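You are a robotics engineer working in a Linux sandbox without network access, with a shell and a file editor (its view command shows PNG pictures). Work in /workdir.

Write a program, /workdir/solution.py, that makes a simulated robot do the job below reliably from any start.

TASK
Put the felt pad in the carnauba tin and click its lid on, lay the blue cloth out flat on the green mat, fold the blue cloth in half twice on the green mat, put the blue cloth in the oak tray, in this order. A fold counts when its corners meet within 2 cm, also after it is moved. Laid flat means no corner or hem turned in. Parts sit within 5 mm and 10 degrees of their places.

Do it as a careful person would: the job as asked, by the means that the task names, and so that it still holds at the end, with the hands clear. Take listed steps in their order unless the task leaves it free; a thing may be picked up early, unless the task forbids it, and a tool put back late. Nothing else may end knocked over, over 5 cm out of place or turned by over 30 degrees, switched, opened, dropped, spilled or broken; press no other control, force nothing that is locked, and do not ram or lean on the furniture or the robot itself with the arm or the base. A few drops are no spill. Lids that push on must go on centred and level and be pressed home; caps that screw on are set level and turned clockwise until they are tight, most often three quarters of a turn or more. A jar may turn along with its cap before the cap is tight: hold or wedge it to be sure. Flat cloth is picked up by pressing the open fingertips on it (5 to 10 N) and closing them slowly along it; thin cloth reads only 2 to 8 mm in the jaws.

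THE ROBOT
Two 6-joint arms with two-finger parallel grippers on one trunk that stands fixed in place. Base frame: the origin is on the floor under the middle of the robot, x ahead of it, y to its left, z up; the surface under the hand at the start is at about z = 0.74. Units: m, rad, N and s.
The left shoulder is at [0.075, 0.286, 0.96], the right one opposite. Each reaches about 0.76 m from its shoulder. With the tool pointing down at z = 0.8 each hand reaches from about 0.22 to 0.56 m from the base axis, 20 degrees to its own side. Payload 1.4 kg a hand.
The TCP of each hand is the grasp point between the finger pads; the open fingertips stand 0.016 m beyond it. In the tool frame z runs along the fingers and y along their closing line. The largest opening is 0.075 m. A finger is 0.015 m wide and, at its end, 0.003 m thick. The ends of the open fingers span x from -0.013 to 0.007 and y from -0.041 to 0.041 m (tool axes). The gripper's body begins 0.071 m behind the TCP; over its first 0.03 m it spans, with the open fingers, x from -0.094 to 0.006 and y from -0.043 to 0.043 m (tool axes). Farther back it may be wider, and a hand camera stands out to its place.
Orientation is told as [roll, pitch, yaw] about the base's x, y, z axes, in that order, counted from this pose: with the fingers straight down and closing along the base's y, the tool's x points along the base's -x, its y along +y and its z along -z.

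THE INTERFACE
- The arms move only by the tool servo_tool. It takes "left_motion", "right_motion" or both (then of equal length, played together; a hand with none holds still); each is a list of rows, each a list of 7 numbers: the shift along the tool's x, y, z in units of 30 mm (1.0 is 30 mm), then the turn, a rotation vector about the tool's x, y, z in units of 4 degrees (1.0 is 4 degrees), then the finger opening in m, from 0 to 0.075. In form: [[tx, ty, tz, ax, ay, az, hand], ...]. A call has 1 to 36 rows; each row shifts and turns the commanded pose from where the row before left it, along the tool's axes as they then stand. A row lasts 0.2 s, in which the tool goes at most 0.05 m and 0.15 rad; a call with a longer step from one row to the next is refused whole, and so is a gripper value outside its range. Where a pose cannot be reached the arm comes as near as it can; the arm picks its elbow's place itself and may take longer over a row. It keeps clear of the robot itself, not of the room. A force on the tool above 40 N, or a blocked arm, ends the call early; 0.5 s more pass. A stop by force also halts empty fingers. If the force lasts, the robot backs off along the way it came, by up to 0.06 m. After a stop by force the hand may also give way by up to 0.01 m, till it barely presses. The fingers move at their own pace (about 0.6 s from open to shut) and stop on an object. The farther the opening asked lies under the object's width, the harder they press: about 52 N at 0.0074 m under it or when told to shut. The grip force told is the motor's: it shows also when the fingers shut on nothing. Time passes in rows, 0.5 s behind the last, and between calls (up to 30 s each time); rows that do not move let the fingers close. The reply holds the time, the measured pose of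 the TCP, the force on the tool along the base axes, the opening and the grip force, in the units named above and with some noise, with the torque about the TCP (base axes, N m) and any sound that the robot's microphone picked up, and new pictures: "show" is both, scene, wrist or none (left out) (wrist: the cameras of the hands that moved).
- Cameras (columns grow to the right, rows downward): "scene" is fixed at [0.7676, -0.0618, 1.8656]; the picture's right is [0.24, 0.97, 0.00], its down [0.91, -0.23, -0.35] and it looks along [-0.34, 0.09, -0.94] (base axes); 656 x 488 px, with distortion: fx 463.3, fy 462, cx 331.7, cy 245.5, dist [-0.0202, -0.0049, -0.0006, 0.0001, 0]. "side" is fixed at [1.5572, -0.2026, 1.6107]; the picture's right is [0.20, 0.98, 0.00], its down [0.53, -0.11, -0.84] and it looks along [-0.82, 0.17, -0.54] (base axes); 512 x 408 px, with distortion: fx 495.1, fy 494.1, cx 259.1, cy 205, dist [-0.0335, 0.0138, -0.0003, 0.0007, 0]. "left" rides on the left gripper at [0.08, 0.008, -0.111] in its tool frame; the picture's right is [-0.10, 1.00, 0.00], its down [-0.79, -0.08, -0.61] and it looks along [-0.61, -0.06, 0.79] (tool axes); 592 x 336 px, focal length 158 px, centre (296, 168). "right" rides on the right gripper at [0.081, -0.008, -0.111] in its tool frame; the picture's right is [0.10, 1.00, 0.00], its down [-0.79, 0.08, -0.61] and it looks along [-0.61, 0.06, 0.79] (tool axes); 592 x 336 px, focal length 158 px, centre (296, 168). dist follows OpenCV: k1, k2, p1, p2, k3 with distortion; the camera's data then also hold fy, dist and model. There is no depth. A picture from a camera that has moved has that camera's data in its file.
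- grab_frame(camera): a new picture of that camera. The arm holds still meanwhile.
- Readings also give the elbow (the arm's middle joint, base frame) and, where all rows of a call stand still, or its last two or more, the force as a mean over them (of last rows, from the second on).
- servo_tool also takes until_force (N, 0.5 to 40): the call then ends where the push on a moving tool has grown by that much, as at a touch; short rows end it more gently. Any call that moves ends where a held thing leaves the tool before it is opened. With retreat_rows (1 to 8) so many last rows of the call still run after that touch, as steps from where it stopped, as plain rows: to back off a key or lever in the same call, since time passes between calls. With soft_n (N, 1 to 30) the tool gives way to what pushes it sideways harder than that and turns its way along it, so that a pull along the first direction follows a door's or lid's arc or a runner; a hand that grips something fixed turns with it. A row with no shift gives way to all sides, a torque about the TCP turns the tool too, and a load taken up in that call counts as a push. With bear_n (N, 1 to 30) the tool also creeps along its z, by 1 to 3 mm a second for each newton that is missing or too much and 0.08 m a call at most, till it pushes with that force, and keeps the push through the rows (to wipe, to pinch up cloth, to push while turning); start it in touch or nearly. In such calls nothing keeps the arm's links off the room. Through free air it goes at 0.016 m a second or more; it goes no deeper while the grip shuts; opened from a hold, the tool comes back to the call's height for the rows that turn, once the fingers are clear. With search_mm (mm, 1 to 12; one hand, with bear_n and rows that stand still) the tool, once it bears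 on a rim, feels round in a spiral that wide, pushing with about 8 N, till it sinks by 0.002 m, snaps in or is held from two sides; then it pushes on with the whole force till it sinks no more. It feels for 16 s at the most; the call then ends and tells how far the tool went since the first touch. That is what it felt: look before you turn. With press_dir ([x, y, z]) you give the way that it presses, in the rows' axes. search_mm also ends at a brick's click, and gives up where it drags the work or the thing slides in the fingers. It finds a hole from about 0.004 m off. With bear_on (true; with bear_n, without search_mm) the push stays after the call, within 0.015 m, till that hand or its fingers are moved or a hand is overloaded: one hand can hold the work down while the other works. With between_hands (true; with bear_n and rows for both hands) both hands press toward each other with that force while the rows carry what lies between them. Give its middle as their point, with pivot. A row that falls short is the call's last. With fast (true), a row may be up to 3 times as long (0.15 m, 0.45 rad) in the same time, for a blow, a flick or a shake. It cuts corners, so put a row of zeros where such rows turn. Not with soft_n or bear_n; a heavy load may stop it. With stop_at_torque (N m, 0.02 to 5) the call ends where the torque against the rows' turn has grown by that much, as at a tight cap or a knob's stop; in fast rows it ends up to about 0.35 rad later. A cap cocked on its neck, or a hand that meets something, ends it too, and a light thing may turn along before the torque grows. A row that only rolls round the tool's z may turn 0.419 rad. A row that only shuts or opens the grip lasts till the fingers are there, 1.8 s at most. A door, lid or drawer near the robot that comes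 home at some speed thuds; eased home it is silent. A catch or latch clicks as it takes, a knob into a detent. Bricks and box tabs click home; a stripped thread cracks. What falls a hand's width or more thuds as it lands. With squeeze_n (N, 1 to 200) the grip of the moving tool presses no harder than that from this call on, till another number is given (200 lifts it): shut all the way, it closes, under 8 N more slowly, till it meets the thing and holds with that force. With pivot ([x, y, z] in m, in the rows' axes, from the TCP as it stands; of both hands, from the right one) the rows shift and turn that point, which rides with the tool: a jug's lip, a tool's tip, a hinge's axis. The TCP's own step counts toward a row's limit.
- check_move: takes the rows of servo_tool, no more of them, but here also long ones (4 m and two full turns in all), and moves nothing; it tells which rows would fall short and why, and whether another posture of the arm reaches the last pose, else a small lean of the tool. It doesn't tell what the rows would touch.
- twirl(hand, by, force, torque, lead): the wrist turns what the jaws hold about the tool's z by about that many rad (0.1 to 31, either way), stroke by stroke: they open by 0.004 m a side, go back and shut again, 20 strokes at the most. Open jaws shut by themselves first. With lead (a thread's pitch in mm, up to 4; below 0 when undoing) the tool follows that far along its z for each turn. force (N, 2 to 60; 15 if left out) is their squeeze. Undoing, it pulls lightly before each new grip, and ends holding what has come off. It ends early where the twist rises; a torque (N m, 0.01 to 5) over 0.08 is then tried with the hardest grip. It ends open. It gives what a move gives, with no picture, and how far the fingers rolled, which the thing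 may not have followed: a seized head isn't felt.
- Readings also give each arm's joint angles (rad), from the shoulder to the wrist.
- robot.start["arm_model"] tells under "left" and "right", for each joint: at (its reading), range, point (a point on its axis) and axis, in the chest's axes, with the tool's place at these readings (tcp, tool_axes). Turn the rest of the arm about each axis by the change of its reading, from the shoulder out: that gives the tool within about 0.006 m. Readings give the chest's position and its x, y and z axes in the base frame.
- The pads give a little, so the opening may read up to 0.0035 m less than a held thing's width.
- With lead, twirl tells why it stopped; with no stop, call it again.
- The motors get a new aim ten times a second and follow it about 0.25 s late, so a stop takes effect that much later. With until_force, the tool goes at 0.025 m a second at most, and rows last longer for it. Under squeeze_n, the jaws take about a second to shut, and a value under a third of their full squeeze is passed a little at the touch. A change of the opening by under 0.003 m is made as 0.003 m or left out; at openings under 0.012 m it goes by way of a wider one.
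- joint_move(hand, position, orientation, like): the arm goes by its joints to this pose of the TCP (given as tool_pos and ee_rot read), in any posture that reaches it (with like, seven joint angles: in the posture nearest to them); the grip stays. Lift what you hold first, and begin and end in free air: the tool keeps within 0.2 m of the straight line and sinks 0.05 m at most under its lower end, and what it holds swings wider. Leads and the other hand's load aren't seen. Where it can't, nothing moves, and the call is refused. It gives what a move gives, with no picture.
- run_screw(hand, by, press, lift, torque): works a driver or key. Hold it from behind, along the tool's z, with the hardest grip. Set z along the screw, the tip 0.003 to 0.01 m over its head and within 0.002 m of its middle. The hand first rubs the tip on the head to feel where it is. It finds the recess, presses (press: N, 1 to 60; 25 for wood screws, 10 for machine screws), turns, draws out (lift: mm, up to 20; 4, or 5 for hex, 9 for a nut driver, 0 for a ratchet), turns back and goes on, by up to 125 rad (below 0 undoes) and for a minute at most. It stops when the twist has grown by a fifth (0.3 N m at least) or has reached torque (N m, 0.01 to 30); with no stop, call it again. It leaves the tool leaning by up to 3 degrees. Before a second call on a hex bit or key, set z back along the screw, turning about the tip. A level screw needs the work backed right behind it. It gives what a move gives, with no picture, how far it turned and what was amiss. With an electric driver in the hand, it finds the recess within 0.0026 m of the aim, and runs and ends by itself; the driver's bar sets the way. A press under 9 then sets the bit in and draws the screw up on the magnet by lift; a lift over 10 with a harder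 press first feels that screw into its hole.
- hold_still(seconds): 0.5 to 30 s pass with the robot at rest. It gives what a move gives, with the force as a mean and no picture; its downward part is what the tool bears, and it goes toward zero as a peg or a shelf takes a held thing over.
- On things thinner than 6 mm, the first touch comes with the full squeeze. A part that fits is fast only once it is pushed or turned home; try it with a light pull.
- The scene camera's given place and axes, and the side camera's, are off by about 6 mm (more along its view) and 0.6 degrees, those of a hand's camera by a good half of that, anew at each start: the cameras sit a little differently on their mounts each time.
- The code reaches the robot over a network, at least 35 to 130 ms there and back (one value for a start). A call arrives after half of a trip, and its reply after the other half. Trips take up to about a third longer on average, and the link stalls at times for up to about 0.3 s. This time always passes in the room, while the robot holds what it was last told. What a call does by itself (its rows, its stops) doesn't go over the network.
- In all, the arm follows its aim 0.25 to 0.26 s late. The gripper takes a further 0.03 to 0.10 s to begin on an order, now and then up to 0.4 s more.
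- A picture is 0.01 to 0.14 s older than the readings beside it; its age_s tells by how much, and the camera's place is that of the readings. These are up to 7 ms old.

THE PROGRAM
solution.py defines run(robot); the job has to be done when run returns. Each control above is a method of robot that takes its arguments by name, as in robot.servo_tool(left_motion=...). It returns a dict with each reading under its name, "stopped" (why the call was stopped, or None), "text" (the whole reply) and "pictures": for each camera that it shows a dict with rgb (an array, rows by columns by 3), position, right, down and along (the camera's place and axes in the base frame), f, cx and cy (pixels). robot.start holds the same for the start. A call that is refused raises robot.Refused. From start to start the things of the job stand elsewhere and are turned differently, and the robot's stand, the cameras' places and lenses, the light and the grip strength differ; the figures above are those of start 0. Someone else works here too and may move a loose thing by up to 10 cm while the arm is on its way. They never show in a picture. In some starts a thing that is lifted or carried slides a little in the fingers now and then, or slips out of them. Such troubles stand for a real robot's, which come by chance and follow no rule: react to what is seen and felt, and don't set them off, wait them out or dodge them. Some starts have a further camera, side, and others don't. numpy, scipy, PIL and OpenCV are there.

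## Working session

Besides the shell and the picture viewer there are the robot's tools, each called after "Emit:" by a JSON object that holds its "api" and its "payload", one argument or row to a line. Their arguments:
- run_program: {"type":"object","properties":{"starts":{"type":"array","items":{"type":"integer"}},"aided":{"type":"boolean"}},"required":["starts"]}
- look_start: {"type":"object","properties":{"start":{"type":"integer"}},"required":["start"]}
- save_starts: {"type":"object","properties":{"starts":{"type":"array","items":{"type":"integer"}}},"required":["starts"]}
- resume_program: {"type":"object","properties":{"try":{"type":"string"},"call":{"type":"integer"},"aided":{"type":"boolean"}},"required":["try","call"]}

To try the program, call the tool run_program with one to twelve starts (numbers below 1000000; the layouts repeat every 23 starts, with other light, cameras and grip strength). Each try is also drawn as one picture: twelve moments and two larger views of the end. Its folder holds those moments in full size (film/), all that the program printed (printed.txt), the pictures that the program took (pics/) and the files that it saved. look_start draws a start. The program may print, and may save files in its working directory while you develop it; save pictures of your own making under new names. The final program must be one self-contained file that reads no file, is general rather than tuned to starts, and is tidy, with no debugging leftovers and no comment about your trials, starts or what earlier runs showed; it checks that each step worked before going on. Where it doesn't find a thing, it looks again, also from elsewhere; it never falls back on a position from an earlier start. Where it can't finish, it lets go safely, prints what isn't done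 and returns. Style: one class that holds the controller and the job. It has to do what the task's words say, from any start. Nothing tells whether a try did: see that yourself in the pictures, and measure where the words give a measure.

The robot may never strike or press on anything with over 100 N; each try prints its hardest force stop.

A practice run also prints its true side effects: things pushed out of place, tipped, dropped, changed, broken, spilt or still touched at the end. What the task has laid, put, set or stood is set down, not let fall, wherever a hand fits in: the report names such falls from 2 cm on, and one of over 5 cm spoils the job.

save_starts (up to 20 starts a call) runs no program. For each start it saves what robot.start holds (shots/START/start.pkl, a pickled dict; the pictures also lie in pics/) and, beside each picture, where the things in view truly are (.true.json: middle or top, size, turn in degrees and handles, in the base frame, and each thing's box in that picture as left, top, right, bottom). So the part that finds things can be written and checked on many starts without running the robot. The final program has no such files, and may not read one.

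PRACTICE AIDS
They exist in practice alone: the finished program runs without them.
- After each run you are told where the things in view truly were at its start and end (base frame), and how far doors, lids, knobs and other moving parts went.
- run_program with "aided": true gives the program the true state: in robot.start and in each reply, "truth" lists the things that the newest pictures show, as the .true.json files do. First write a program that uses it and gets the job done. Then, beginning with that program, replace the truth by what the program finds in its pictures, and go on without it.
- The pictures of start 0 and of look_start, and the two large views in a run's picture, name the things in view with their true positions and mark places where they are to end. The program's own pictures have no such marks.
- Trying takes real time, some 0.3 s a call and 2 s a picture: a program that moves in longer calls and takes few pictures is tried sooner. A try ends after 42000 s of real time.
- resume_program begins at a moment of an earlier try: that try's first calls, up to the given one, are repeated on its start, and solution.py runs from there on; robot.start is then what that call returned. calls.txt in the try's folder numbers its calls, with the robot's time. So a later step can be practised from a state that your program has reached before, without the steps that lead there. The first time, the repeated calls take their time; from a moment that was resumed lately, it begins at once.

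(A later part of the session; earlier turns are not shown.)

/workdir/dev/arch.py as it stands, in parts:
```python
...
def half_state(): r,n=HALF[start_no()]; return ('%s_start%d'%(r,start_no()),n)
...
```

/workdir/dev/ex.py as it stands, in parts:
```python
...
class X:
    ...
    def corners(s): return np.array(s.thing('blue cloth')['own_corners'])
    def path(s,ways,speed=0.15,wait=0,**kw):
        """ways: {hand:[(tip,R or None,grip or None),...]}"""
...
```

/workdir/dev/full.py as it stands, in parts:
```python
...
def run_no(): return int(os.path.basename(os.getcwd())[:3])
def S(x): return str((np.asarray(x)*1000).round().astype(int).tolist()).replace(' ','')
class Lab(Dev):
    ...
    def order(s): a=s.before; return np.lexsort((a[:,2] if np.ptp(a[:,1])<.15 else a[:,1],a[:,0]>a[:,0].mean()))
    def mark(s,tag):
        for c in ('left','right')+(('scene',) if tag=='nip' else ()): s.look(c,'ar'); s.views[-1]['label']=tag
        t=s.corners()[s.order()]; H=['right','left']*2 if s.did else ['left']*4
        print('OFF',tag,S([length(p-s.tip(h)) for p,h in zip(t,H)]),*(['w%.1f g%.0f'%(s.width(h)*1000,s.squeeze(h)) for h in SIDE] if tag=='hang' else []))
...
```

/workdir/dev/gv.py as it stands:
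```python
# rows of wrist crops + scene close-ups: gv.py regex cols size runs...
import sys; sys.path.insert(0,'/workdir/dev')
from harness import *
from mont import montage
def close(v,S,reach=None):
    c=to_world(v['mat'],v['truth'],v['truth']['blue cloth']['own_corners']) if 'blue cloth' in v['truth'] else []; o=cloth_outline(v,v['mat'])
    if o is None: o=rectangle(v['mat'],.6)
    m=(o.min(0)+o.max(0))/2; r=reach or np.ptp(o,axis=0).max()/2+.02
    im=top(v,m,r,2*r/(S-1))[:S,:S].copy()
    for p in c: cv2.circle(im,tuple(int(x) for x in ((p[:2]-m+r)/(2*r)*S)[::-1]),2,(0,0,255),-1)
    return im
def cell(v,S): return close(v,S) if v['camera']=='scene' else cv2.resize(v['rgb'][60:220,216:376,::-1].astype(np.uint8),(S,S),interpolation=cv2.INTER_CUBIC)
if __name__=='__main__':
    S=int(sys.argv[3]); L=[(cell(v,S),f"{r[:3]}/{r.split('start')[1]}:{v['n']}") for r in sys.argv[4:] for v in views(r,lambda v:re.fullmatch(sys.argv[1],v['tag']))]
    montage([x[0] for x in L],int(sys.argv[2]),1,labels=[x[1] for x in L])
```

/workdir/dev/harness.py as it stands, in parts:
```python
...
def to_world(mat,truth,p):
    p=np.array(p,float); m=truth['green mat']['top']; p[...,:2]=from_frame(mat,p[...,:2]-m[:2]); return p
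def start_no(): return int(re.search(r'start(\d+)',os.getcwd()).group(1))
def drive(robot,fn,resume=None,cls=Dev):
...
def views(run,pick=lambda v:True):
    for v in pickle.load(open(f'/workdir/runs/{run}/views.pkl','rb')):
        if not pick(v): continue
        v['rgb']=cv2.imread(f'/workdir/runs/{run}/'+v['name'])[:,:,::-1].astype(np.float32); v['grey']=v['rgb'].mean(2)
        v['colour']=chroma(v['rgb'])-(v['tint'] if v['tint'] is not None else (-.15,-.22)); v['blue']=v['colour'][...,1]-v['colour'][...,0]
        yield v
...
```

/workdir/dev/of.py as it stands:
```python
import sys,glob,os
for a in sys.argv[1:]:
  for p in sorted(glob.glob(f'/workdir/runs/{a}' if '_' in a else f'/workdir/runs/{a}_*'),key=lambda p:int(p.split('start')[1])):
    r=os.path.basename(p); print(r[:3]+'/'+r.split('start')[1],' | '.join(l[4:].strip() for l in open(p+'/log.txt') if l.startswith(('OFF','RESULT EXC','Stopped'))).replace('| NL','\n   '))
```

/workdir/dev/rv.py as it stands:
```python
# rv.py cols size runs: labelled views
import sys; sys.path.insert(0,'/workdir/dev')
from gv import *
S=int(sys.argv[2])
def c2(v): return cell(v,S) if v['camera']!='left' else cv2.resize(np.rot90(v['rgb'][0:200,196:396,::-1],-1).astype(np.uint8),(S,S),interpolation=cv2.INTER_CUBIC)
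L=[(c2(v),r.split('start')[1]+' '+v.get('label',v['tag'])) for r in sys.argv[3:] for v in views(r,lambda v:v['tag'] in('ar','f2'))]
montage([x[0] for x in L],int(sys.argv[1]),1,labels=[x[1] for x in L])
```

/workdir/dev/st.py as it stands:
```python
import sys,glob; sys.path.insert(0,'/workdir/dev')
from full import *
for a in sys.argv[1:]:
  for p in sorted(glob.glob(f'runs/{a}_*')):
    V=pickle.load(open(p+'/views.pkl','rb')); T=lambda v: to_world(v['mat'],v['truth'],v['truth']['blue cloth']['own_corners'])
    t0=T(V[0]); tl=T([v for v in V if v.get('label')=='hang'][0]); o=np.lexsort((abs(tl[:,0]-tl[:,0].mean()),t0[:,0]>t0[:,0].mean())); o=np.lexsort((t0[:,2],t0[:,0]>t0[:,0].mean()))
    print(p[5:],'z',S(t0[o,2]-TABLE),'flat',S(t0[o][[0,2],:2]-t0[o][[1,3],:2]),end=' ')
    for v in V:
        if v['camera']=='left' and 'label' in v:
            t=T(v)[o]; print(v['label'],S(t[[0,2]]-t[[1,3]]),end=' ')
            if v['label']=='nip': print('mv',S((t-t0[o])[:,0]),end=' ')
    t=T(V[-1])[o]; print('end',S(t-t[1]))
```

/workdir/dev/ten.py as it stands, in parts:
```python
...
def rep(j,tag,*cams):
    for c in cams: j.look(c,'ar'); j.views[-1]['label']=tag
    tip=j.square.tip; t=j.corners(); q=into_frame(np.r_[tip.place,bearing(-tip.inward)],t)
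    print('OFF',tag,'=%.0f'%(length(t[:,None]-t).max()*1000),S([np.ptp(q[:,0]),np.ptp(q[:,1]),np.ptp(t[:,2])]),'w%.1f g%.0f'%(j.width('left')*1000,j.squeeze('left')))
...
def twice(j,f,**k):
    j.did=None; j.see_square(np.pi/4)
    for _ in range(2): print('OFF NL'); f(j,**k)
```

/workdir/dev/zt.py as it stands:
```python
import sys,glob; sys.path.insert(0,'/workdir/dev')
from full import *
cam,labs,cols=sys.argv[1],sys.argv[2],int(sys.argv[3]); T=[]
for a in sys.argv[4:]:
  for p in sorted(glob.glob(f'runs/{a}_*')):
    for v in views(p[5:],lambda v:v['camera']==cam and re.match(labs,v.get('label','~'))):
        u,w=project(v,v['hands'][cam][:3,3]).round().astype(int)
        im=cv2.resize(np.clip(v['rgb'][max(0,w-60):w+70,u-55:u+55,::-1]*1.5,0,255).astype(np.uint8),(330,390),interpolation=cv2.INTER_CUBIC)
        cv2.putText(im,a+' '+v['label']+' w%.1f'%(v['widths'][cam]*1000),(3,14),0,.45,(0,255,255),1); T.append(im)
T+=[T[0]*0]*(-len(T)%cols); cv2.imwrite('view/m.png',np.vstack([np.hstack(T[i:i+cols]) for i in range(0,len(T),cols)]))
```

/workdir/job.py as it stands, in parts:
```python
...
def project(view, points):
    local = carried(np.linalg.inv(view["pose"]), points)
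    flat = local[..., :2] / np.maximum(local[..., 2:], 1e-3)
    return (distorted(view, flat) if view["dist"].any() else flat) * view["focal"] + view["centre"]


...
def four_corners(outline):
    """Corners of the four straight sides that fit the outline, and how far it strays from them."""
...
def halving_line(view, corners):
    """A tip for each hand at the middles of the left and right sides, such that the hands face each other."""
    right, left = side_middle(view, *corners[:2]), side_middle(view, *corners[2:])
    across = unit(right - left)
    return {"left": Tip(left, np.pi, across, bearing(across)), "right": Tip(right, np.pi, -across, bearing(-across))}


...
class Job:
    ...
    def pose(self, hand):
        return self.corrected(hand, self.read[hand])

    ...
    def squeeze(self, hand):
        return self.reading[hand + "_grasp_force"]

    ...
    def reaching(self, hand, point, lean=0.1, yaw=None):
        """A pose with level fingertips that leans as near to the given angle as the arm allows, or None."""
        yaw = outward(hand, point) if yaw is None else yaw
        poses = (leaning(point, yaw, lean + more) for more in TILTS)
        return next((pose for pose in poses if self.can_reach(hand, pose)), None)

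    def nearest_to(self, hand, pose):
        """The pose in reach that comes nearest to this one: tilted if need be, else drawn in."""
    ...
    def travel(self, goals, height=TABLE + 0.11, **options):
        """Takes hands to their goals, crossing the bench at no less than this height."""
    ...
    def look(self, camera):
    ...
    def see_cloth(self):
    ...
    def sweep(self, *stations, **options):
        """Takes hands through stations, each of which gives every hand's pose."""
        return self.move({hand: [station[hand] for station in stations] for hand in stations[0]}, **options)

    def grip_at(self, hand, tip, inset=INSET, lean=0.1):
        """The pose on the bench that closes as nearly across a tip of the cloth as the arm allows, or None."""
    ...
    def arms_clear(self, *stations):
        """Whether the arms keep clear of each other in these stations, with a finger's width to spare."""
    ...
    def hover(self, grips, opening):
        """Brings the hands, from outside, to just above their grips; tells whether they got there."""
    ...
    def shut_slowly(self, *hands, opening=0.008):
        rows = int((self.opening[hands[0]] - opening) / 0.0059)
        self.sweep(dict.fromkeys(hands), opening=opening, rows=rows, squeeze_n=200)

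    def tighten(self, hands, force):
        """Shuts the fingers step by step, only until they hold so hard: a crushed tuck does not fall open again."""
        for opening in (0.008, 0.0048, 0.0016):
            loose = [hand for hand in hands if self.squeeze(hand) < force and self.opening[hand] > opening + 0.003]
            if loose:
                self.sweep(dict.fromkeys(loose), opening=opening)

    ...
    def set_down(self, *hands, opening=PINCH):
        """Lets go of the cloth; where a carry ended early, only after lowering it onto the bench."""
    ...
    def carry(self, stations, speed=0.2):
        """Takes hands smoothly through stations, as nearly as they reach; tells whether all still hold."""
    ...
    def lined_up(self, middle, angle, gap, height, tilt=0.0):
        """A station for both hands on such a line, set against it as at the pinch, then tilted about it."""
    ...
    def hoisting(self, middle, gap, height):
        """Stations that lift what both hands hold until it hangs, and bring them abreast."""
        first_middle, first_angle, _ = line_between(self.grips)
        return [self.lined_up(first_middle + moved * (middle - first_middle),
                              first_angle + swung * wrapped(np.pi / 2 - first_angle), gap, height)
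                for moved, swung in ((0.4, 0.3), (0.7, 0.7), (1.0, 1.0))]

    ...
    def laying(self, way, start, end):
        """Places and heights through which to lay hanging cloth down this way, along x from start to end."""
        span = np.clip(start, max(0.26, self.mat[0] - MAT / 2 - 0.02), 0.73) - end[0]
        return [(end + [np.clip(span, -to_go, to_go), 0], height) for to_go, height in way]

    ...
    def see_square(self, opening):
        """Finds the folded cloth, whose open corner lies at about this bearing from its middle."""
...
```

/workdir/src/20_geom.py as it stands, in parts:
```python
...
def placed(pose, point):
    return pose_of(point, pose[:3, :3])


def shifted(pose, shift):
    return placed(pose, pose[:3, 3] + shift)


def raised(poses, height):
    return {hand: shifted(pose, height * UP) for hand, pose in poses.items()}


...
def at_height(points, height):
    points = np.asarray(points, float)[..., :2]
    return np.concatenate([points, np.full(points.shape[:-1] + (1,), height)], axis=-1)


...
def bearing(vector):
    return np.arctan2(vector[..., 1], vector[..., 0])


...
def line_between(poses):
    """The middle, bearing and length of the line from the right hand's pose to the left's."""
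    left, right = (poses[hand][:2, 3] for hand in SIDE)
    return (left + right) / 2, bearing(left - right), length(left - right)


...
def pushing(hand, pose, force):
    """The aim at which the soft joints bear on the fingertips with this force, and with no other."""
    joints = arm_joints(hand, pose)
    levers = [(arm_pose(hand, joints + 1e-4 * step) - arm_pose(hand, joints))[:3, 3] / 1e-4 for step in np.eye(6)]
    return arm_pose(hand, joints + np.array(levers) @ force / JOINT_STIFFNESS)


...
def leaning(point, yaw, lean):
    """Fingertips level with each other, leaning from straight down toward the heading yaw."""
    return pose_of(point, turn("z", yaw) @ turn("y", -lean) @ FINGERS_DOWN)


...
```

View /workdir/view/m.png

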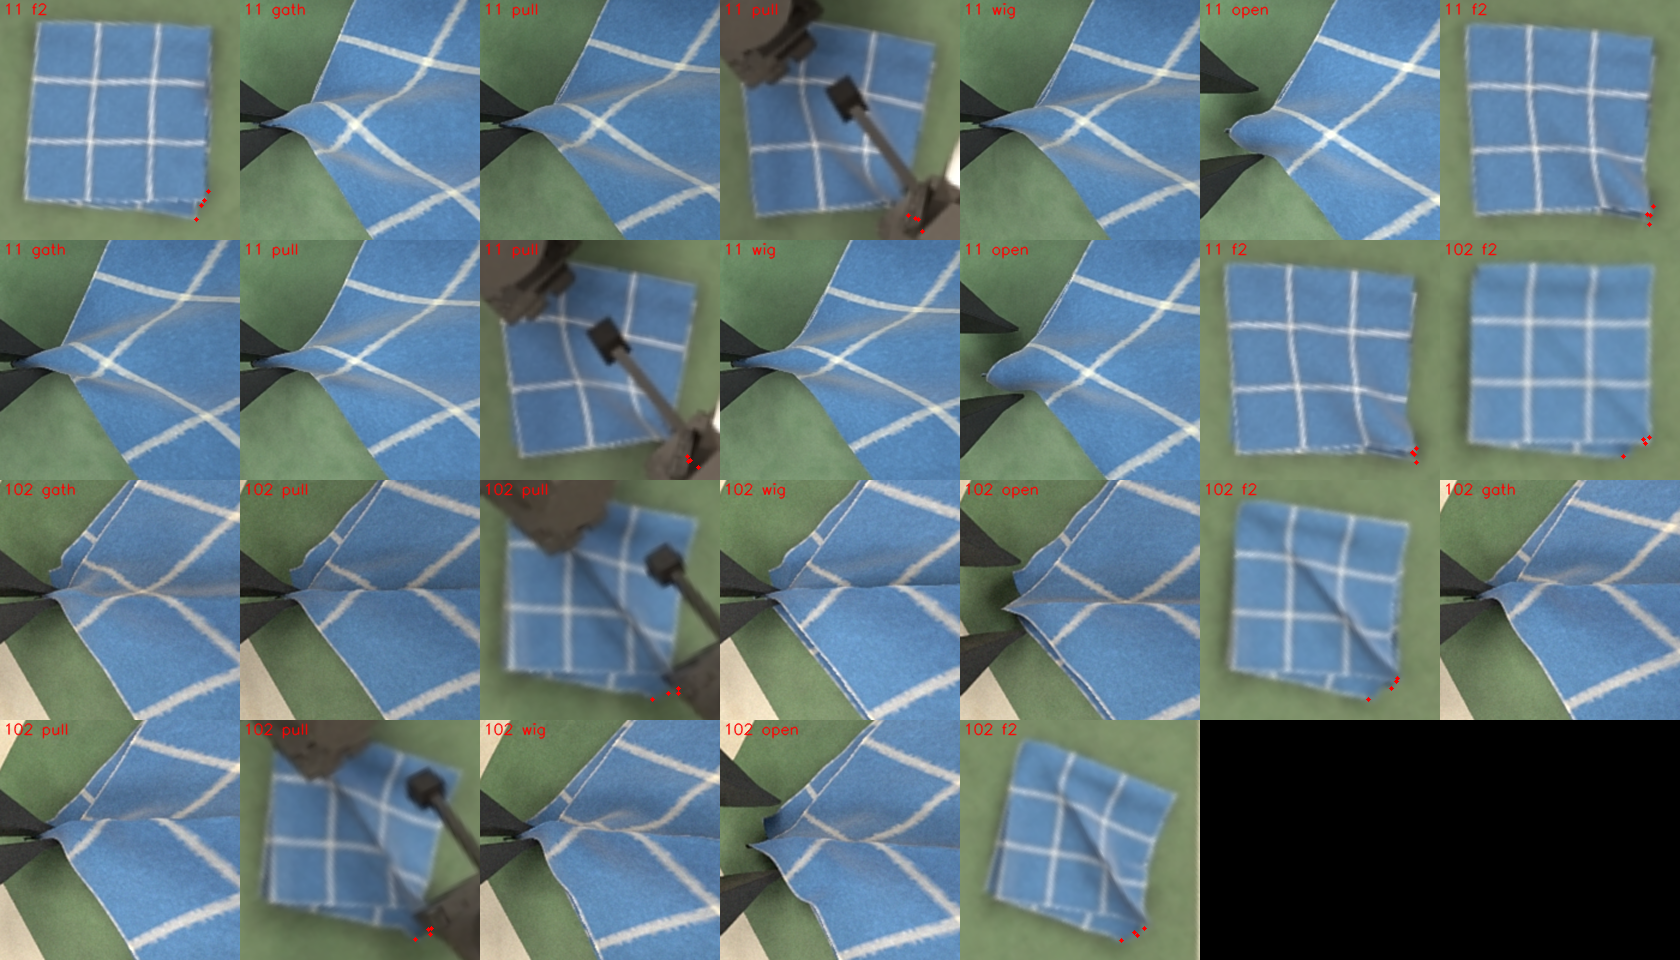

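```bash
cd /workdir; cat >> dev/arch.py <<'EOF'
def var2(j,inset=.018,rin=None,op=WIDE_PINCH,rop=None,lean=.45,more=.004,tilt=.7,force=6.5,hold=2,shut=.0085):
    c=four_corners(j.see_cloth())[0]; tips=halving_line(j.scene,c); j.did=None
    g={h:j.grip_at(h,t,rin if rin and h=='right' else inset,lean) for h,t in tips.items()}; assert j.arms_clear(raised(g,.05),g) or lean<.5; j.hover(g,op)
    j.sweep(g,{h:pushing(h,p,-force*UP) for h,p in g.items()},rows=2)
    j.shut_slowly(*SIDE,opening=shut)
    for o in (shut-.0032,shut-.0064):
        H=[h for h in SIDE if j.squeeze(h)<hold]
        if H: j.sweep(dict.fromkeys(H),opening=o)
    j.sweep(raised(g,.002)); j.sweep(raised(g,.02),rows=2); j.mark('nip')
    end=max(.37,j.mat[0]-.17); way=j.laying(HALVING,end+.23,np.array([end,c[:,1].mean()])); gap=line_between(j.grips)[2]+more
    j.carry(j.hoisting(way[0][0],gap,way[0][1]+.025)); j.mark('hang')
    try: j.look('side','ar'); j.views[-1]['label']='hang'
    except Exception: pass
    j.carry([j.lined_up(p,np.pi/2,gap,h,tilt) for p,h in way],.12); j.mark('laid')
    j.set_down(*SIDE,opening=.024); j.see_square(np.pi/4)
EOF
cat > solution.py <<'EOF'
import sys; sys.path.insert(0,'/workdir/dev')
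from arch import *
def run(robot): drive(robot,lambda j:var2(j,lean=.72,inset=.03,tilt=.3),resume=half_state(),cls=Lab)
EOF
```

```text
(no output)
```

Emit:
{"api": "resume_program", "payload": {
  "try": "098_start102",
  "call": 236,
  "aided": true
}}

```text
start 102: the program ran to its end; ended at 440 s after 28 calls; force stops 0; side effects: none; picture: runs/129_start102/film.png
truly, at the start (base frame, m): felt pad middle [0.414, -0.396, 0.757], turned 37.0 degrees; carnauba tin lid middle [0.546, -0.465, 0.765], turned -53.0 degrees; blue cloth middle [0.516, 0.183, 0.759], its own corners [[0.48, 0.238, 0.741], [0.416, 0.174, 0.743], [0.593, 0.181, 0.741], [0.618, 0.275, 0.741]], 23% lying open; green mat top [0.47, -0.13, 0.74], turned -90.0 degrees; oak tray top [0.417, -0.366, 0.748], turned 37.0 degrees; carnauba wax tin middle [0.47, -0.522, 0.769], turned 37.0 degrees; oak tray middle [0.442, -0.4, 0.756], turned 37.0 degrees
truly, at the end (base frame, m): carnauba tin lid middle [0.473, -0.614, 0.787], turned -63.0 degrees; blue cloth middle [0.439, -0.035, 0.745], its own corners [[0.52, 0.04, 0.752], [0.527, 0.025, 0.757], [0.528, 0.032, 0.741], [0.507, 0.039, 0.741]], 27% lying open; green mat top [0.47, -0.13, 0.74], turned -90.0 degrees; oak tray top [0.418, -0.459, 0.748], turned 37.0 degrees; oak tray middle [0.444, -0.492, 0.756], turned 37.0 degrees; carnauba wax tin middle [0.473, -0.614, 0.769], turned 44.0 degrees
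 real 159 cpu 1
```

Emit:
{"api": "resume_program", "payload": {
  "try": "069_start11",
  "call": 194,
  "aided": true
}}

```text
start 11: the program ran to its end; ended at 419 s after 26 calls; force stops 0; side effects: none; picture: runs/130_start11/film.png
truly, at the start (base frame, m): felt pad middle [0.442, -0.253, 0.757], turned 67.0 degrees; carnauba tin lid middle [0.59, -0.246, 0.765], turned -23.0 degrees; blue cloth middle [0.518, 0.39, 0.757], its own corners [[0.458, 0.41, 0.741], [0.441, 0.318, 0.75], [0.608, 0.396, 0.741], [0.552, 0.52, 0.745]], 24% lying open; green mat top [0.47, 0.02, 0.74], turned -90.0 degrees; oak tray top [0.429, -0.226, 0.748], turned 67.0 degrees; oak tray middle [0.468, -0.242, 0.756], turned 67.0 degrees; carnauba wax tin middle [0.553, -0.333, 0.769], turned 67.0 degrees
truly, at the end (base frame, m): carnauba tin lid middle [0.59, -0.457, 0.787], turned -32.0 degrees; blue cloth middle [0.431, -0.001, 0.744], its own corners [[0.524, 0.065, 0.742], [0.514, 0.068, 0.748], [0.497, 0.083, 0.741], [0.506, 0.075, 0.751]], 27% lying open; green mat top [0.47, 0.02, 0.74], turned -90.0 degrees; oak tray top [0.463, -0.351, 0.748], turned 68.0 degrees
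 real 148 cpu 1
```

Emit:
{"api": "resume_program", "payload": {
  "try": "069_start5",
  "call": 219,
  "aided": true
}}

```text
start 5: the program ran to its end; ended at 479 s after 25 calls; force stops 0; side effects: none; picture: runs/131_start5/film.png
truly, at the start (base frame, m): felt pad middle [0.456, -0.479, 0.757], turned -21.0 degrees; carnauba tin lid middle [0.469, -0.628, 0.765], turned -111.0 degrees; blue cloth middle [0.556, 0.204, 0.76], its own corners [[0.527, 0.264, 0.741], [0.475, 0.183, 0.753], [0.625, 0.195, 0.741], [0.6, 0.32, 0.741]], 22% lying open; green mat top [0.52, -0.13, 0.74], turned -90.0 degrees; oak tray top [0.483, -0.466, 0.748], turned -21.0 degrees; carnauba wax tin middle [0.38, -0.594, 0.769], turned -21.0 degrees; oak tray middle [0.468, -0.505, 0.756], turned -21.0 degrees
truly, at the end (base frame, m): carnauba tin lid middle [0.422, -0.594, 0.787], turned -72.0 degrees; blue cloth middle [0.442, -0.036, 0.744], its own corners [[0.522, 0.038, 0.75], [0.536, 0.026, 0.751], [0.53, 0.03, 0.744], [0.514, 0.043, 0.741]], 27% lying open; green mat top [0.52, -0.13, 0.74], turned -90.0 degrees; oak tray top [0.523, -0.465, 0.748], turned -21.0 degrees; carnauba wax tin middle [0.422, -0.594, 0.769], turned -12.0 degrees; oak tray middle [0.508, -0.505, 0.756], turned -21.0 degrees
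 real 197 cpu 1
```

```bash
cd /workdir; python dev/of.py 129 130 131; python dev/st.py 129 130 131; cat > dev/wv.py <<'EOF'
import sys,glob; sys.path.insert(0,'/workdir/dev')
from full import *
labs,cols,W=sys.argv[1],int(sys.argv[2]),int(sys.argv[3]); T=[]
for a in sys.argv[4:]:
  for p in sorted(glob.glob(f'runs/{a}' if '_' in a else f'runs/{a}_*')):
    for v in views(p[5:],lambda v:re.search(labs,v['camera']+'.'+v.get('label',v['tag']))):
        cam=v['camera']; c=to_world(v['mat'],v['truth'],v['truth']['blue cloth']['centre'])
        u,w=project(v,c).round().astype(int); r={'scene':70,'side':55}.get(cam,100)
        if cam in SIDE: u,w=296,100
        im=cv2.resize(np.clip(np.pad(v['rgb'],((r,r),(r,r),(0,0)))[w:w+2*r,u:u+2*r,::-1]*1.2,0,255).astype(np.uint8),(W,W),interpolation=cv2.INTER_CUBIC)
        cv2.putText(im,p[5:].replace('_start','/')+' '+cam+' '+v.get('label',v['tag']),(3,14),0,.45,(0,0,255),1); T.append(im)
T+=[T[0]*0]*(-len(T)%cols); cv2.imwrite('view/m.png',np.vstack([np.hstack(T[i:i+cols]) for i in range(0,len(T),cols)]))
EOF
python dev/wv.py 'left.(nip|hang)|right.(nip|hang)|scene.nip|f2' 6 270 129 130 131
```

```text
129/102 nip [142,134,145,140] | hang [162,142,159,147] w3.3 g9 w4.3 g16 | laid [151,131,148,143] | #264 va saw 24 =29 [11,24,16]
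130/11 nip [136,136,144,139] | hang [143,144,155,133] w3.6 g14 w4.0 g19 | laid [137,132,153,143] | #220 va saw 36 =32 [7,32,10]
131/5 nip [144,135,148,140] | hang [160,143,161,144] w3.4 g10 w3.9 g21 | laid [152,137,156,144] | #244 va saw 32 =30 [6,27,10]
129_start102 z [3,15,8,9] flat [[1,7],[2,-2]] nip [[-6,5,-14],[6,-9,2]] mv [20,27,-24,-28] hang [[10,-8,-21],[-7,-21,-15]] laid [[21,-7,0],[7,-15,6]] end [[21,-7,0],[0,0,0],[20,-14,16],[13,1,11]]
130_start11 z [1,12,1,2] flat [[0,-3],[5,-3]] nip [[0,-2,-10],[5,-2,-1]] mv [27,27,-28,-28] hang [[19,-2,0],[-3,-6,-23]] laid [[9,-8,10],[10,-3,-6]] end [[9,-8,10],[0,0,0],[27,-18,1],[17,-15,7]]
131_start5 z [4,7,4,9] flat [[-3,-3],[-3,5]] nip [[-11,-6,-2],[9,-4,-2]] mv [20,28,-18,-30] hang [[17,-16,-18],[-1,-16,-20]] laid [[17,-13,3],[13,-12,1]] end [[16,-13,3],[0,0,0],[22,-17,10],[8,-5,9]]
```

View /workdir/view/m.png

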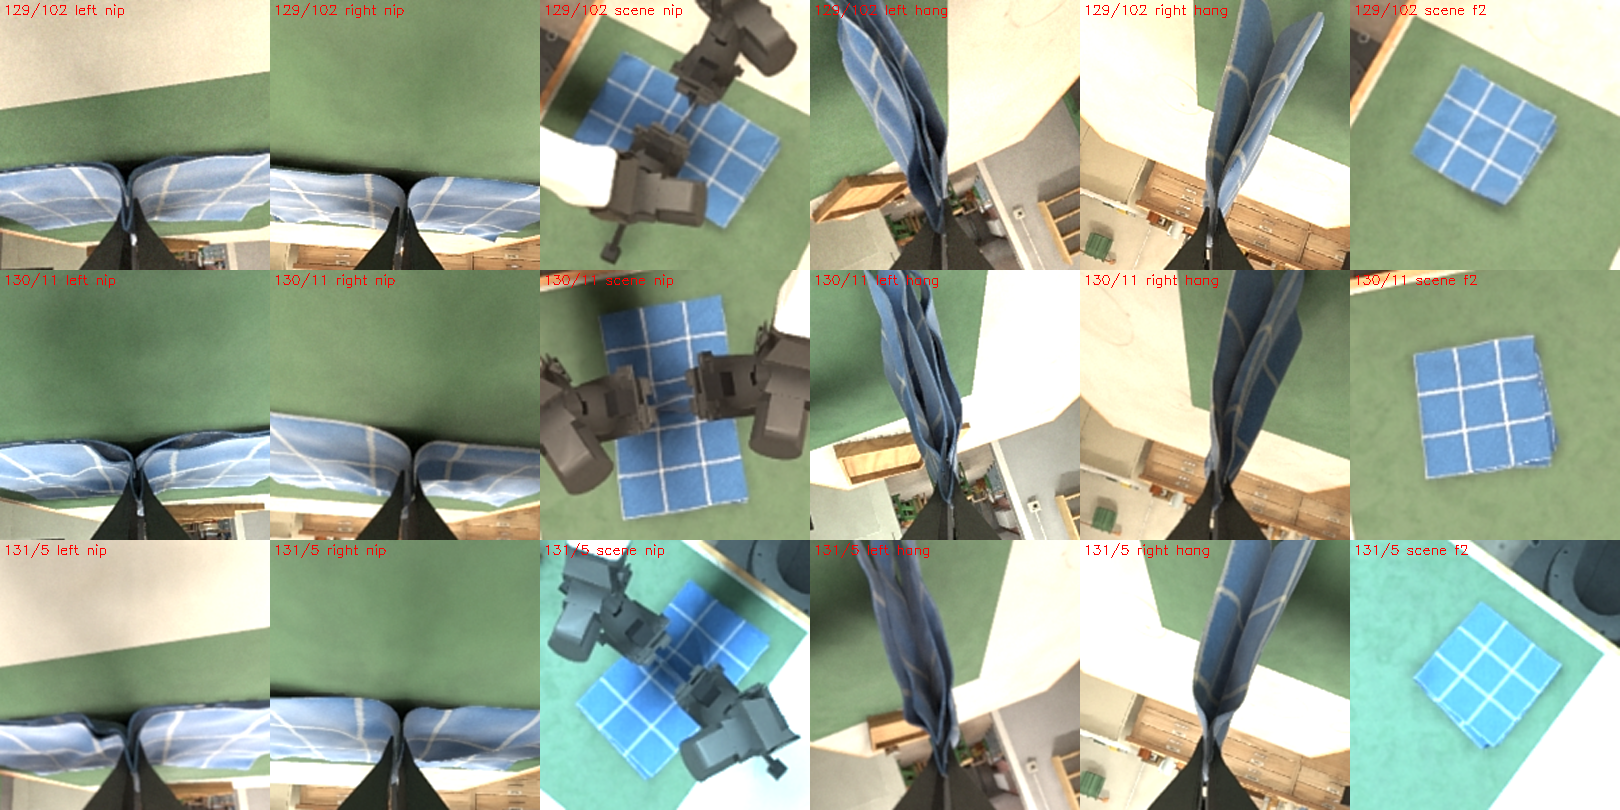

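```bash
cd /workdir; cat >> dev/ten.py <<'EOF'
SQ2={102:('129_start102',264),11:('130_start11',220),5:('131_start5',244)}
def deep(j,inset=.03,pull=2.5,up=.03,iron=2):
    c,tip,_=j.square; out=at_height(-tip.inward,0); side=np.cross(UP,out)
    L=j.nearest_to('left',leaning(at_height(tip.place+inset*tip.inward,TABLE),bearing(out),0.)); print('OFF lean %.2f tilt %.2f'%(L[:3,2]@out,L[2,1]))
    R=j.reaching('right',at_height(c[2]-.03*tip.inward,TABLE+.004),.65,bearing(out))
    g={'left':L,'right':R}; assert j.arms_clear(raised(g,.06),g)
    j.hover({'left':L},OPEN); j.travel({'right':shifted(R,.03*UP)},opening=0.,height=TABLE+.06)
    j.go('right',R,pushing('right',R,-6*UP),rows=2)
    j.go('left',L,pushing('left',L,-3*UP),rows=2); rep(j,'press','left'); j.shut_slowly('left',opening=.014); j.go('left',shifted(L,.001*UP)); j.tighten(['left'],4); rep(j,'gath','left')
    P=lambda s,u: pushing('left',shifted(L,s*side+u*UP+.004*out),pull*out)
    j.go('left',P(0,.005),rows=3)
    j.go('left',P(0,up),P(.02,up),P(-.02,up),P(0,up),P(0,.004),speed=.06); rep(j,'wig','left')
    j.go('left',j.pose('left')); j.go('left',None,opening=.07,rows=4); rep(j,'open','left')
    p=placed(L,at_height(j.tip('left'),TABLE+.006)); a=shifted(p,-.02*out)
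    j.go('left',shifted(p,.045*UP)); j.go('left',shifted(a,.04*UP),opening=.006,rows=3); j.go('left',a,pushing('left',a,-iron*UP),speed=.06,rows=2)
    j.go('left',pushing('left',shifted(p,(inset+.01)*out),-iron*UP),speed=.04); rep(j,'iron','left')
    j.sweep(raised({h:j.pose(h) for h in SIDE},.04)); j.see_square(bearing(out))
EOF
cat > solution.py <<'EOF'
import sys; sys.path.insert(0,'/workdir/dev')
from ten import *
def run(robot): drive(robot,lambda j:twice(j,deep),resume=SQ2[start_no()],cls=Lab)
EOF
```

```text
(no output)
```

Emit:
{"api": "resume_program", "payload": {
  "try": "129_start102",
  "call": 264,
  "aided": true
}}

```text
start 102: the program ran to its end; ended at 536 s after 59 calls; force stops 0; side effects: none; picture: runs/132_start102/film.png
truly, at the start (base frame, m): felt pad middle [0.414, -0.396, 0.757], turned 37.0 degrees; carnauba tin lid middle [0.546, -0.465, 0.765], turned -53.0 degrees; blue cloth middle [0.516, 0.183, 0.759], its own corners [[0.48, 0.238, 0.741], [0.416, 0.174, 0.743], [0.593, 0.181, 0.741], [0.618, 0.275, 0.741]], 23% lying open; green mat top [0.47, -0.13, 0.74], turned -90.0 degrees; oak tray top [0.417, -0.366, 0.748], turned 37.0 degrees; carnauba wax tin middle [0.47, -0.522, 0.769], turned 37.0 degrees; oak tray middle [0.442, -0.4, 0.756], turned 37.0 degrees
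truly, at the end (base frame, m): carnauba tin lid middle [0.473, -0.614, 0.787], turned -63.0 degrees; blue cloth middle [0.481, 0.019, 0.745], its own corners [[0.547, 0.106, 0.758], [0.566, 0.089, 0.754], [0.568, 0.091, 0.741], [0.547, 0.099, 0.742]], 26% lying open; green mat top [0.47, -0.13, 0.74], turned -90.0 degrees; oak tray top [0.418, -0.459, 0.748], turned 37.0 degrees; oak tray middle [0.444, -0.492, 0.756], turned 37.0 degrees; carnauba wax tin middle [0.473, -0.614, 0.769], turned 44.0 degrees
 real 436 cpu 1
```

Emit:
{"api": "resume_program", "payload": {
  "try": "131_start5",
  "call": 244,
  "aided": true
}}

```text
start 5: the program ran to its end; ended at 570 s after 57 calls; force stops 0; side effects: none; picture: runs/133_start5/film.png
truly, at the start (base frame, m): felt pad middle [0.456, -0.479, 0.757], turned -21.0 degrees; carnauba tin lid middle [0.469, -0.628, 0.765], turned -111.0 degrees; blue cloth middle [0.556, 0.204, 0.76], its own corners [[0.527, 0.264, 0.741], [0.475, 0.183, 0.753], [0.625, 0.195, 0.741], [0.6, 0.32, 0.741]], 22% lying open; green mat top [0.52, -0.13, 0.74], turned -90.0 degrees; oak tray top [0.483, -0.466, 0.748], turned -21.0 degrees; carnauba wax tin middle [0.38, -0.594, 0.769], turned -21.0 degrees; oak tray middle [0.468, -0.505, 0.756], turned -21.0 degrees
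truly, at the end (base frame, m): carnauba tin lid middle [0.422, -0.594, 0.787], turned -72.0 degrees; blue cloth middle [0.448, -0.048, 0.744], its own corners [[0.52, 0.036, 0.742], [0.547, 0.003, 0.755], [0.55, -0.001, 0.746], [0.54, 0.008, 0.741]], 26% lying open; green mat top [0.52, -0.13, 0.74], turned -90.0 degrees; oak tray top [0.523, -0.465, 0.748], turned -21.0 degrees; carnauba wax tin middle [0.422, -0.594, 0.769], turned -12.0 degrees; oak tray middle [0.508, -0.505, 0.756], turned -21.0 degrees
 real 378 cpu 2
```

```bash
cd /workdir; python dev/of.py 132 133; python dev/rv.py 7 240 132_start102 133_start5
```

```text
132/102 #265 tw saw 24 =29 [11,24,16] 
    | lean 0.04 tilt -0.15 | press =30 [12,24,16] w75.0 g0 | gath =23 [11,17,21] w3.7 g16 | wig =31 [15,27,23] w3.7 g15 | open =33 [10,31,24] w69.6 g0 | iron =28 [9,24,15] w5.3 g0 | #294 de saw 24 =28 [7,25,15] 
    | lean 0.03 tilt -0.12 | press =28 [8,24,15] w75.0 g0 | gath =29 [11,6,29] w4.5 g50 | wig =30 [10,8,30] w4.4 g49 | open =31 [12,25,21] w70.4 g0 | iron =29 [11,27,13] w6.0 g0 | #323 de saw 36 =31 [10,25,17]
133/5 #245 tw saw 25 =30 [6,27,10] 
    | lean 0.03 tilt -0.12 | press =29 [7,26,9] w75.0 g0 | gath =37 [6,35,23] w2.8 g11 | wig =40 [15,35,26] w2.8 g11 | open =50 [6,49,21] w69.7 g0 | iron =52 [6,51,12] w5.6 g0 | #273 de saw 44 =51 [4,49,12] 
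    | lean 0.05 tilt -0.15 | press =50 [4,48,12] w74.8 g0 | gath =21 [5,19,11] w4.5 g11 | wig =25 [6,24,12] w4.2 g11 | open =36 [3,36,15] w70.3 g0 | iron =48 [4,48,14] w6.7 g0 | #301 de saw 48 =48 [4,47,14]
```

View /workdir/view/m.png

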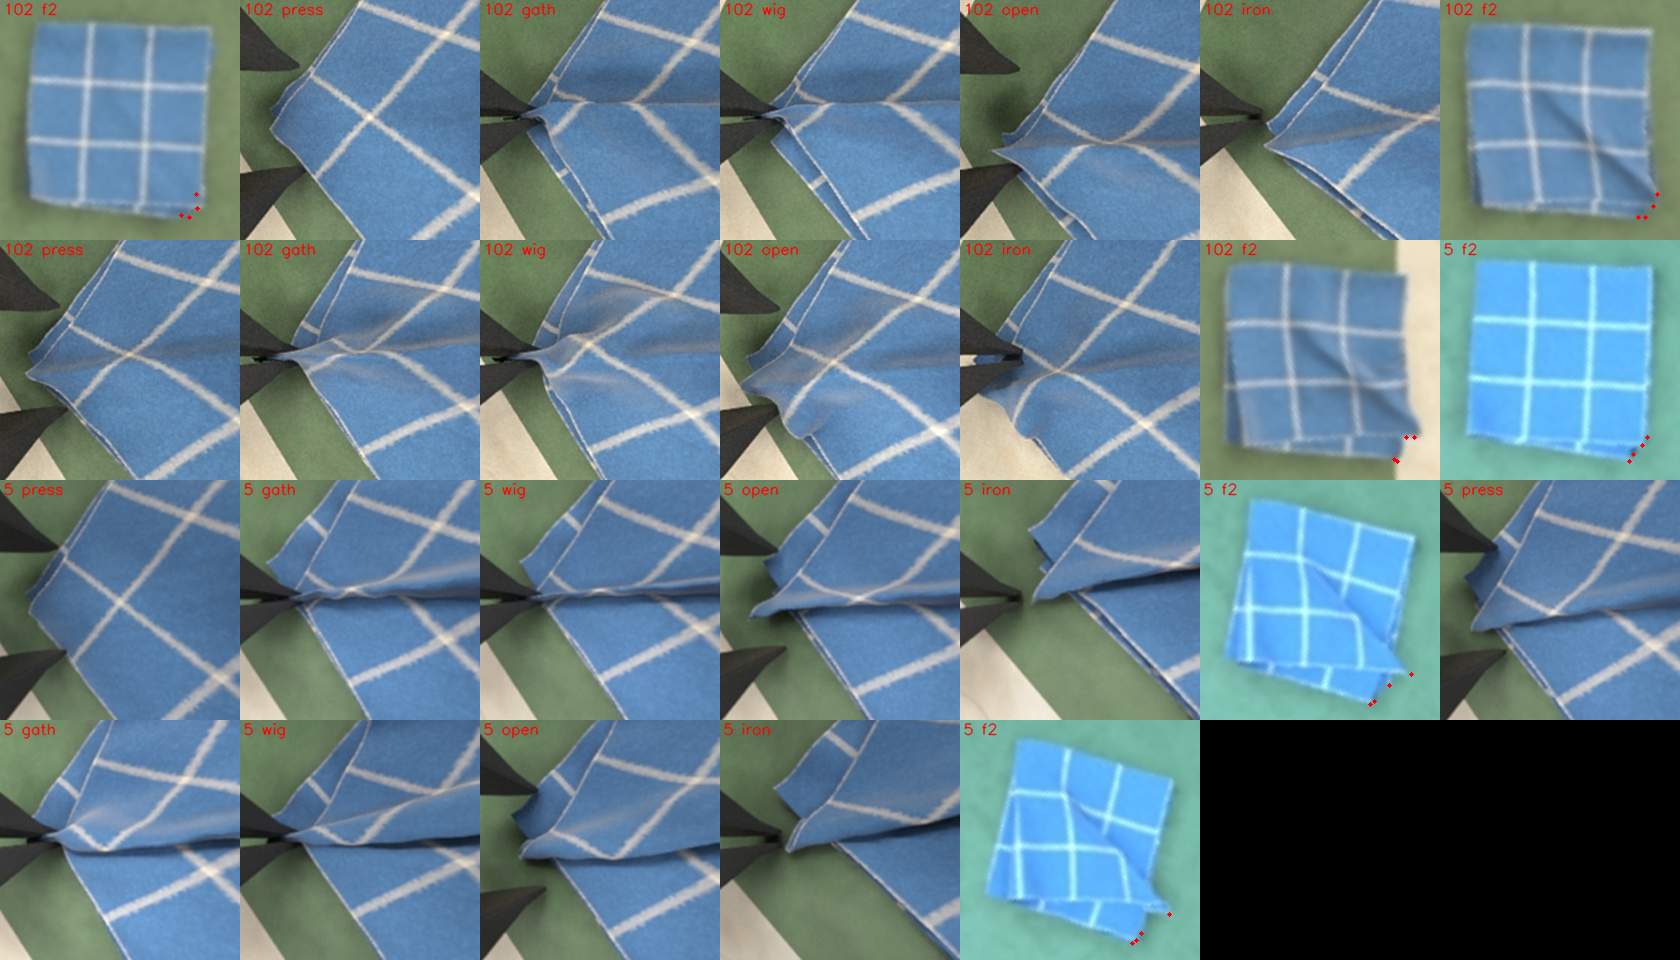

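```bash
cd /workdir; cat >> dev/arch.py <<'EOF'
def var3(j,inset=.018,op=WIDE_PINCH,lean=.45,more=.004,tilt=.7,force=6.5,pre=(),steps=(.03,.018,.012,.008,.0048,.0016),bias=0.):
    c=four_corners(j.see_cloth())[0]; tips=halving_line(j.scene,c); j.did=None; o=j.order()
    def X(tag): j.look('left','ar'); j.views[-1]['label']=tag; print('OFF',tag,S((j.corners()-j.before)[o][:,0]*[1,1,-1,-1]),'g%.0f'%j.squeeze('left'))
    g={h:shifted(j.grip_at(h,t,inset,lean),[bias,0,0]) for h,t in tips.items()}; j.hover(g,op); P={h:pushing(h,p,-force*UP) for h,p in g.items()}
    for s in pre:
        j.sweep(g,P,rows=2); j.shut_slowly(*SIDE,opening=s); X('in'); j.sweep(g,raised(g,.012)); j.sweep(dict.fromkeys(SIDE),opening=op,rows=3); X('out')
    j.sweep(g,P,rows=2)
    for s in steps:
        if s>=.008: j.shut_slowly(*SIDE,opening=s)
        else:
            H=[h for h in SIDE if j.squeeze(h)<3]
            if H: j.sweep(dict.fromkeys(H),opening=s)
        X('%.0f'%(s*1000))
    j.sweep(raised(g,.002)); j.tighten(g,3); X('free'); j.sweep(raised(g,.02),rows=2); j.mark('nip')
    end=max(.37,j.mat[0]-.17); gap=line_between(j.grips)[2]+more; less=sum(op-s for s in pre)/2; k=1-less/.135
    way=j.laying([(a*k,b*k) for a,b in HALVING],end+.23,np.array([end+less,c[:,1].mean()]))
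    j.carry(j.hoisting(way[0][0],gap,way[0][1]+.025)); j.mark('hang')
    j.carry([j.lined_up(p,np.pi/2,gap,h,tilt) for p,h in way],.12); j.mark('laid')
    j.set_down(*SIDE,opening=.024); j.see_square(np.pi/4)
EOF
cat > solution.py <<'EOF'
import sys; sys.path.insert(0,'/workdir/dev')
from arch import *
V=[dict(),dict(pre=(.022,),lean=.6,steps=(.018,.008,.0048,.0016))]
def run(robot): drive(robot,lambda j:var3(j,**V[run_no()%2]),resume=half_state(),cls=Lab)
EOF
```

```text
(no output)
```

Emit:
{"api": "resume_program", "payload": {
  "try": "069_start5",
  "call": 219,
  "aided": true
}}

```text
start 5: the program ran to its end; ended at 487 s after 36 calls; force stops 0; side effects: none; picture: runs/134_start5/film.png
truly, at the start (base frame, m): felt pad middle [0.456, -0.479, 0.757], turned -21.0 degrees; carnauba tin lid middle [0.469, -0.628, 0.765], turned -111.0 degrees; blue cloth middle [0.556, 0.204, 0.76], its own corners [[0.527, 0.264, 0.741], [0.475, 0.183, 0.753], [0.625, 0.195, 0.741], [0.6, 0.32, 0.741]], 22% lying open; green mat top [0.52, -0.13, 0.74], turned -90.0 degrees; oak tray top [0.483, -0.466, 0.748], turned -21.0 degrees; carnauba wax tin middle [0.38, -0.594, 0.769], turned -21.0 degrees; oak tray middle [0.468, -0.505, 0.756], turned -21.0 degrees
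truly, at the end (base frame, m): carnauba tin lid middle [0.422, -0.594, 0.787], turned -72.0 degrees; blue cloth middle [0.439, -0.035, 0.745], its own corners [[0.518, 0.041, 0.751], [0.52, 0.042, 0.744], [0.532, 0.027, 0.744], [0.515, 0.039, 0.741]], 27% lying open; green mat top [0.52, -0.13, 0.74], turned -90.0 degrees; oak tray top [0.523, -0.465, 0.748], turned -21.0 degrees; carnauba wax tin middle [0.422, -0.594, 0.769], turned -12.0 degrees; oak tray middle [0.508, -0.505, 0.756], turned -21.0 degrees
 real 265 cpu 1
```

Emit:
{"api": "resume_program", "payload": {
  "try": "069_start5",
  "call": 219,
  "aided": true
}}

```text
start 5: the program ran to its end; ended at 493 s after 38 calls; force stops 0; side effects: none; picture: runs/135_start5/film.png
truly, at the start (base frame, m): felt pad middle [0.456, -0.479, 0.757], turned -21.0 degrees; carnauba tin lid middle [0.469, -0.628, 0.765], turned -111.0 degrees; blue cloth middle [0.556, 0.204, 0.76], its own corners [[0.527, 0.264, 0.741], [0.475, 0.183, 0.753], [0.625, 0.195, 0.741], [0.6, 0.32, 0.741]], 22% lying open; green mat top [0.52, -0.13, 0.74], turned -90.0 degrees; oak tray top [0.483, -0.466, 0.748], turned -21.0 degrees; carnauba wax tin middle [0.38, -0.594, 0.769], turned -21.0 degrees; oak tray middle [0.468, -0.505, 0.756], turned -21.0 degrees
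truly, at the end (base frame, m): carnauba tin lid middle [0.422, -0.594, 0.787], turned -72.0 degrees; blue cloth middle [0.451, -0.046, 0.744], its own corners [[0.543, 0.011, 0.756], [0.548, 0.003, 0.757], [0.549, 0.01, 0.744], [0.536, 0.019, 0.741]], 26% lying open; green mat top [0.52, -0.13, 0.74], turned -90.0 degrees; oak tray top [0.523, -0.465, 0.748], turned -21.0 degrees; carnauba wax tin middle [0.422, -0.594, 0.769], turned -12.0 degrees; oak tray middle [0.508, -0.505, 0.756], turned -21.0 degrees
 real 269 cpu 1
```

```bash
cd /workdir; python dev/of.py 134 135; python dev/zt.py left '.' 6 134 135; python -c "
import cv2; m=cv2.imread('view/m.png'); cv2.imwrite('view/m.png',cv2.resize(m,None,fx=.8,fy=.8,interpolation=cv2.INTER_AREA))"
```

```text
134/5 30 [21,22,21,22] g1 | 18 [25,28,23,24] g0 | 12 [24,28,23,25] g6 | 8 [25,29,21,24] g0 | 5 [25,32,22,25] g23 | 2 [25,32,22,25] g4 | free [25,32,22,25] g5 | nip [141,132,139,138] | hang [153,140,143,138] w4.5 g5 w3.9 g20 | laid [155,139,143,141] | #255 va saw 26 =21 [6,20,10]
135/5 in [26,27,22,24] g0 | out [6,7,1,4] g0 | 18 [35,36,24,26] g2 | 8 [36,38,25,28] g11 | 5 [36,38,25,28] g11 | 2 [36,38,26,28] g11 | free [36,39,25,28] g7 | nip [128,123,136,137] | hang [148,137,149,140] w7.8 g0 w3.4 g19 | laid [147,133,147,142] | #257 va saw 19 =26 [6,20,16]
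```

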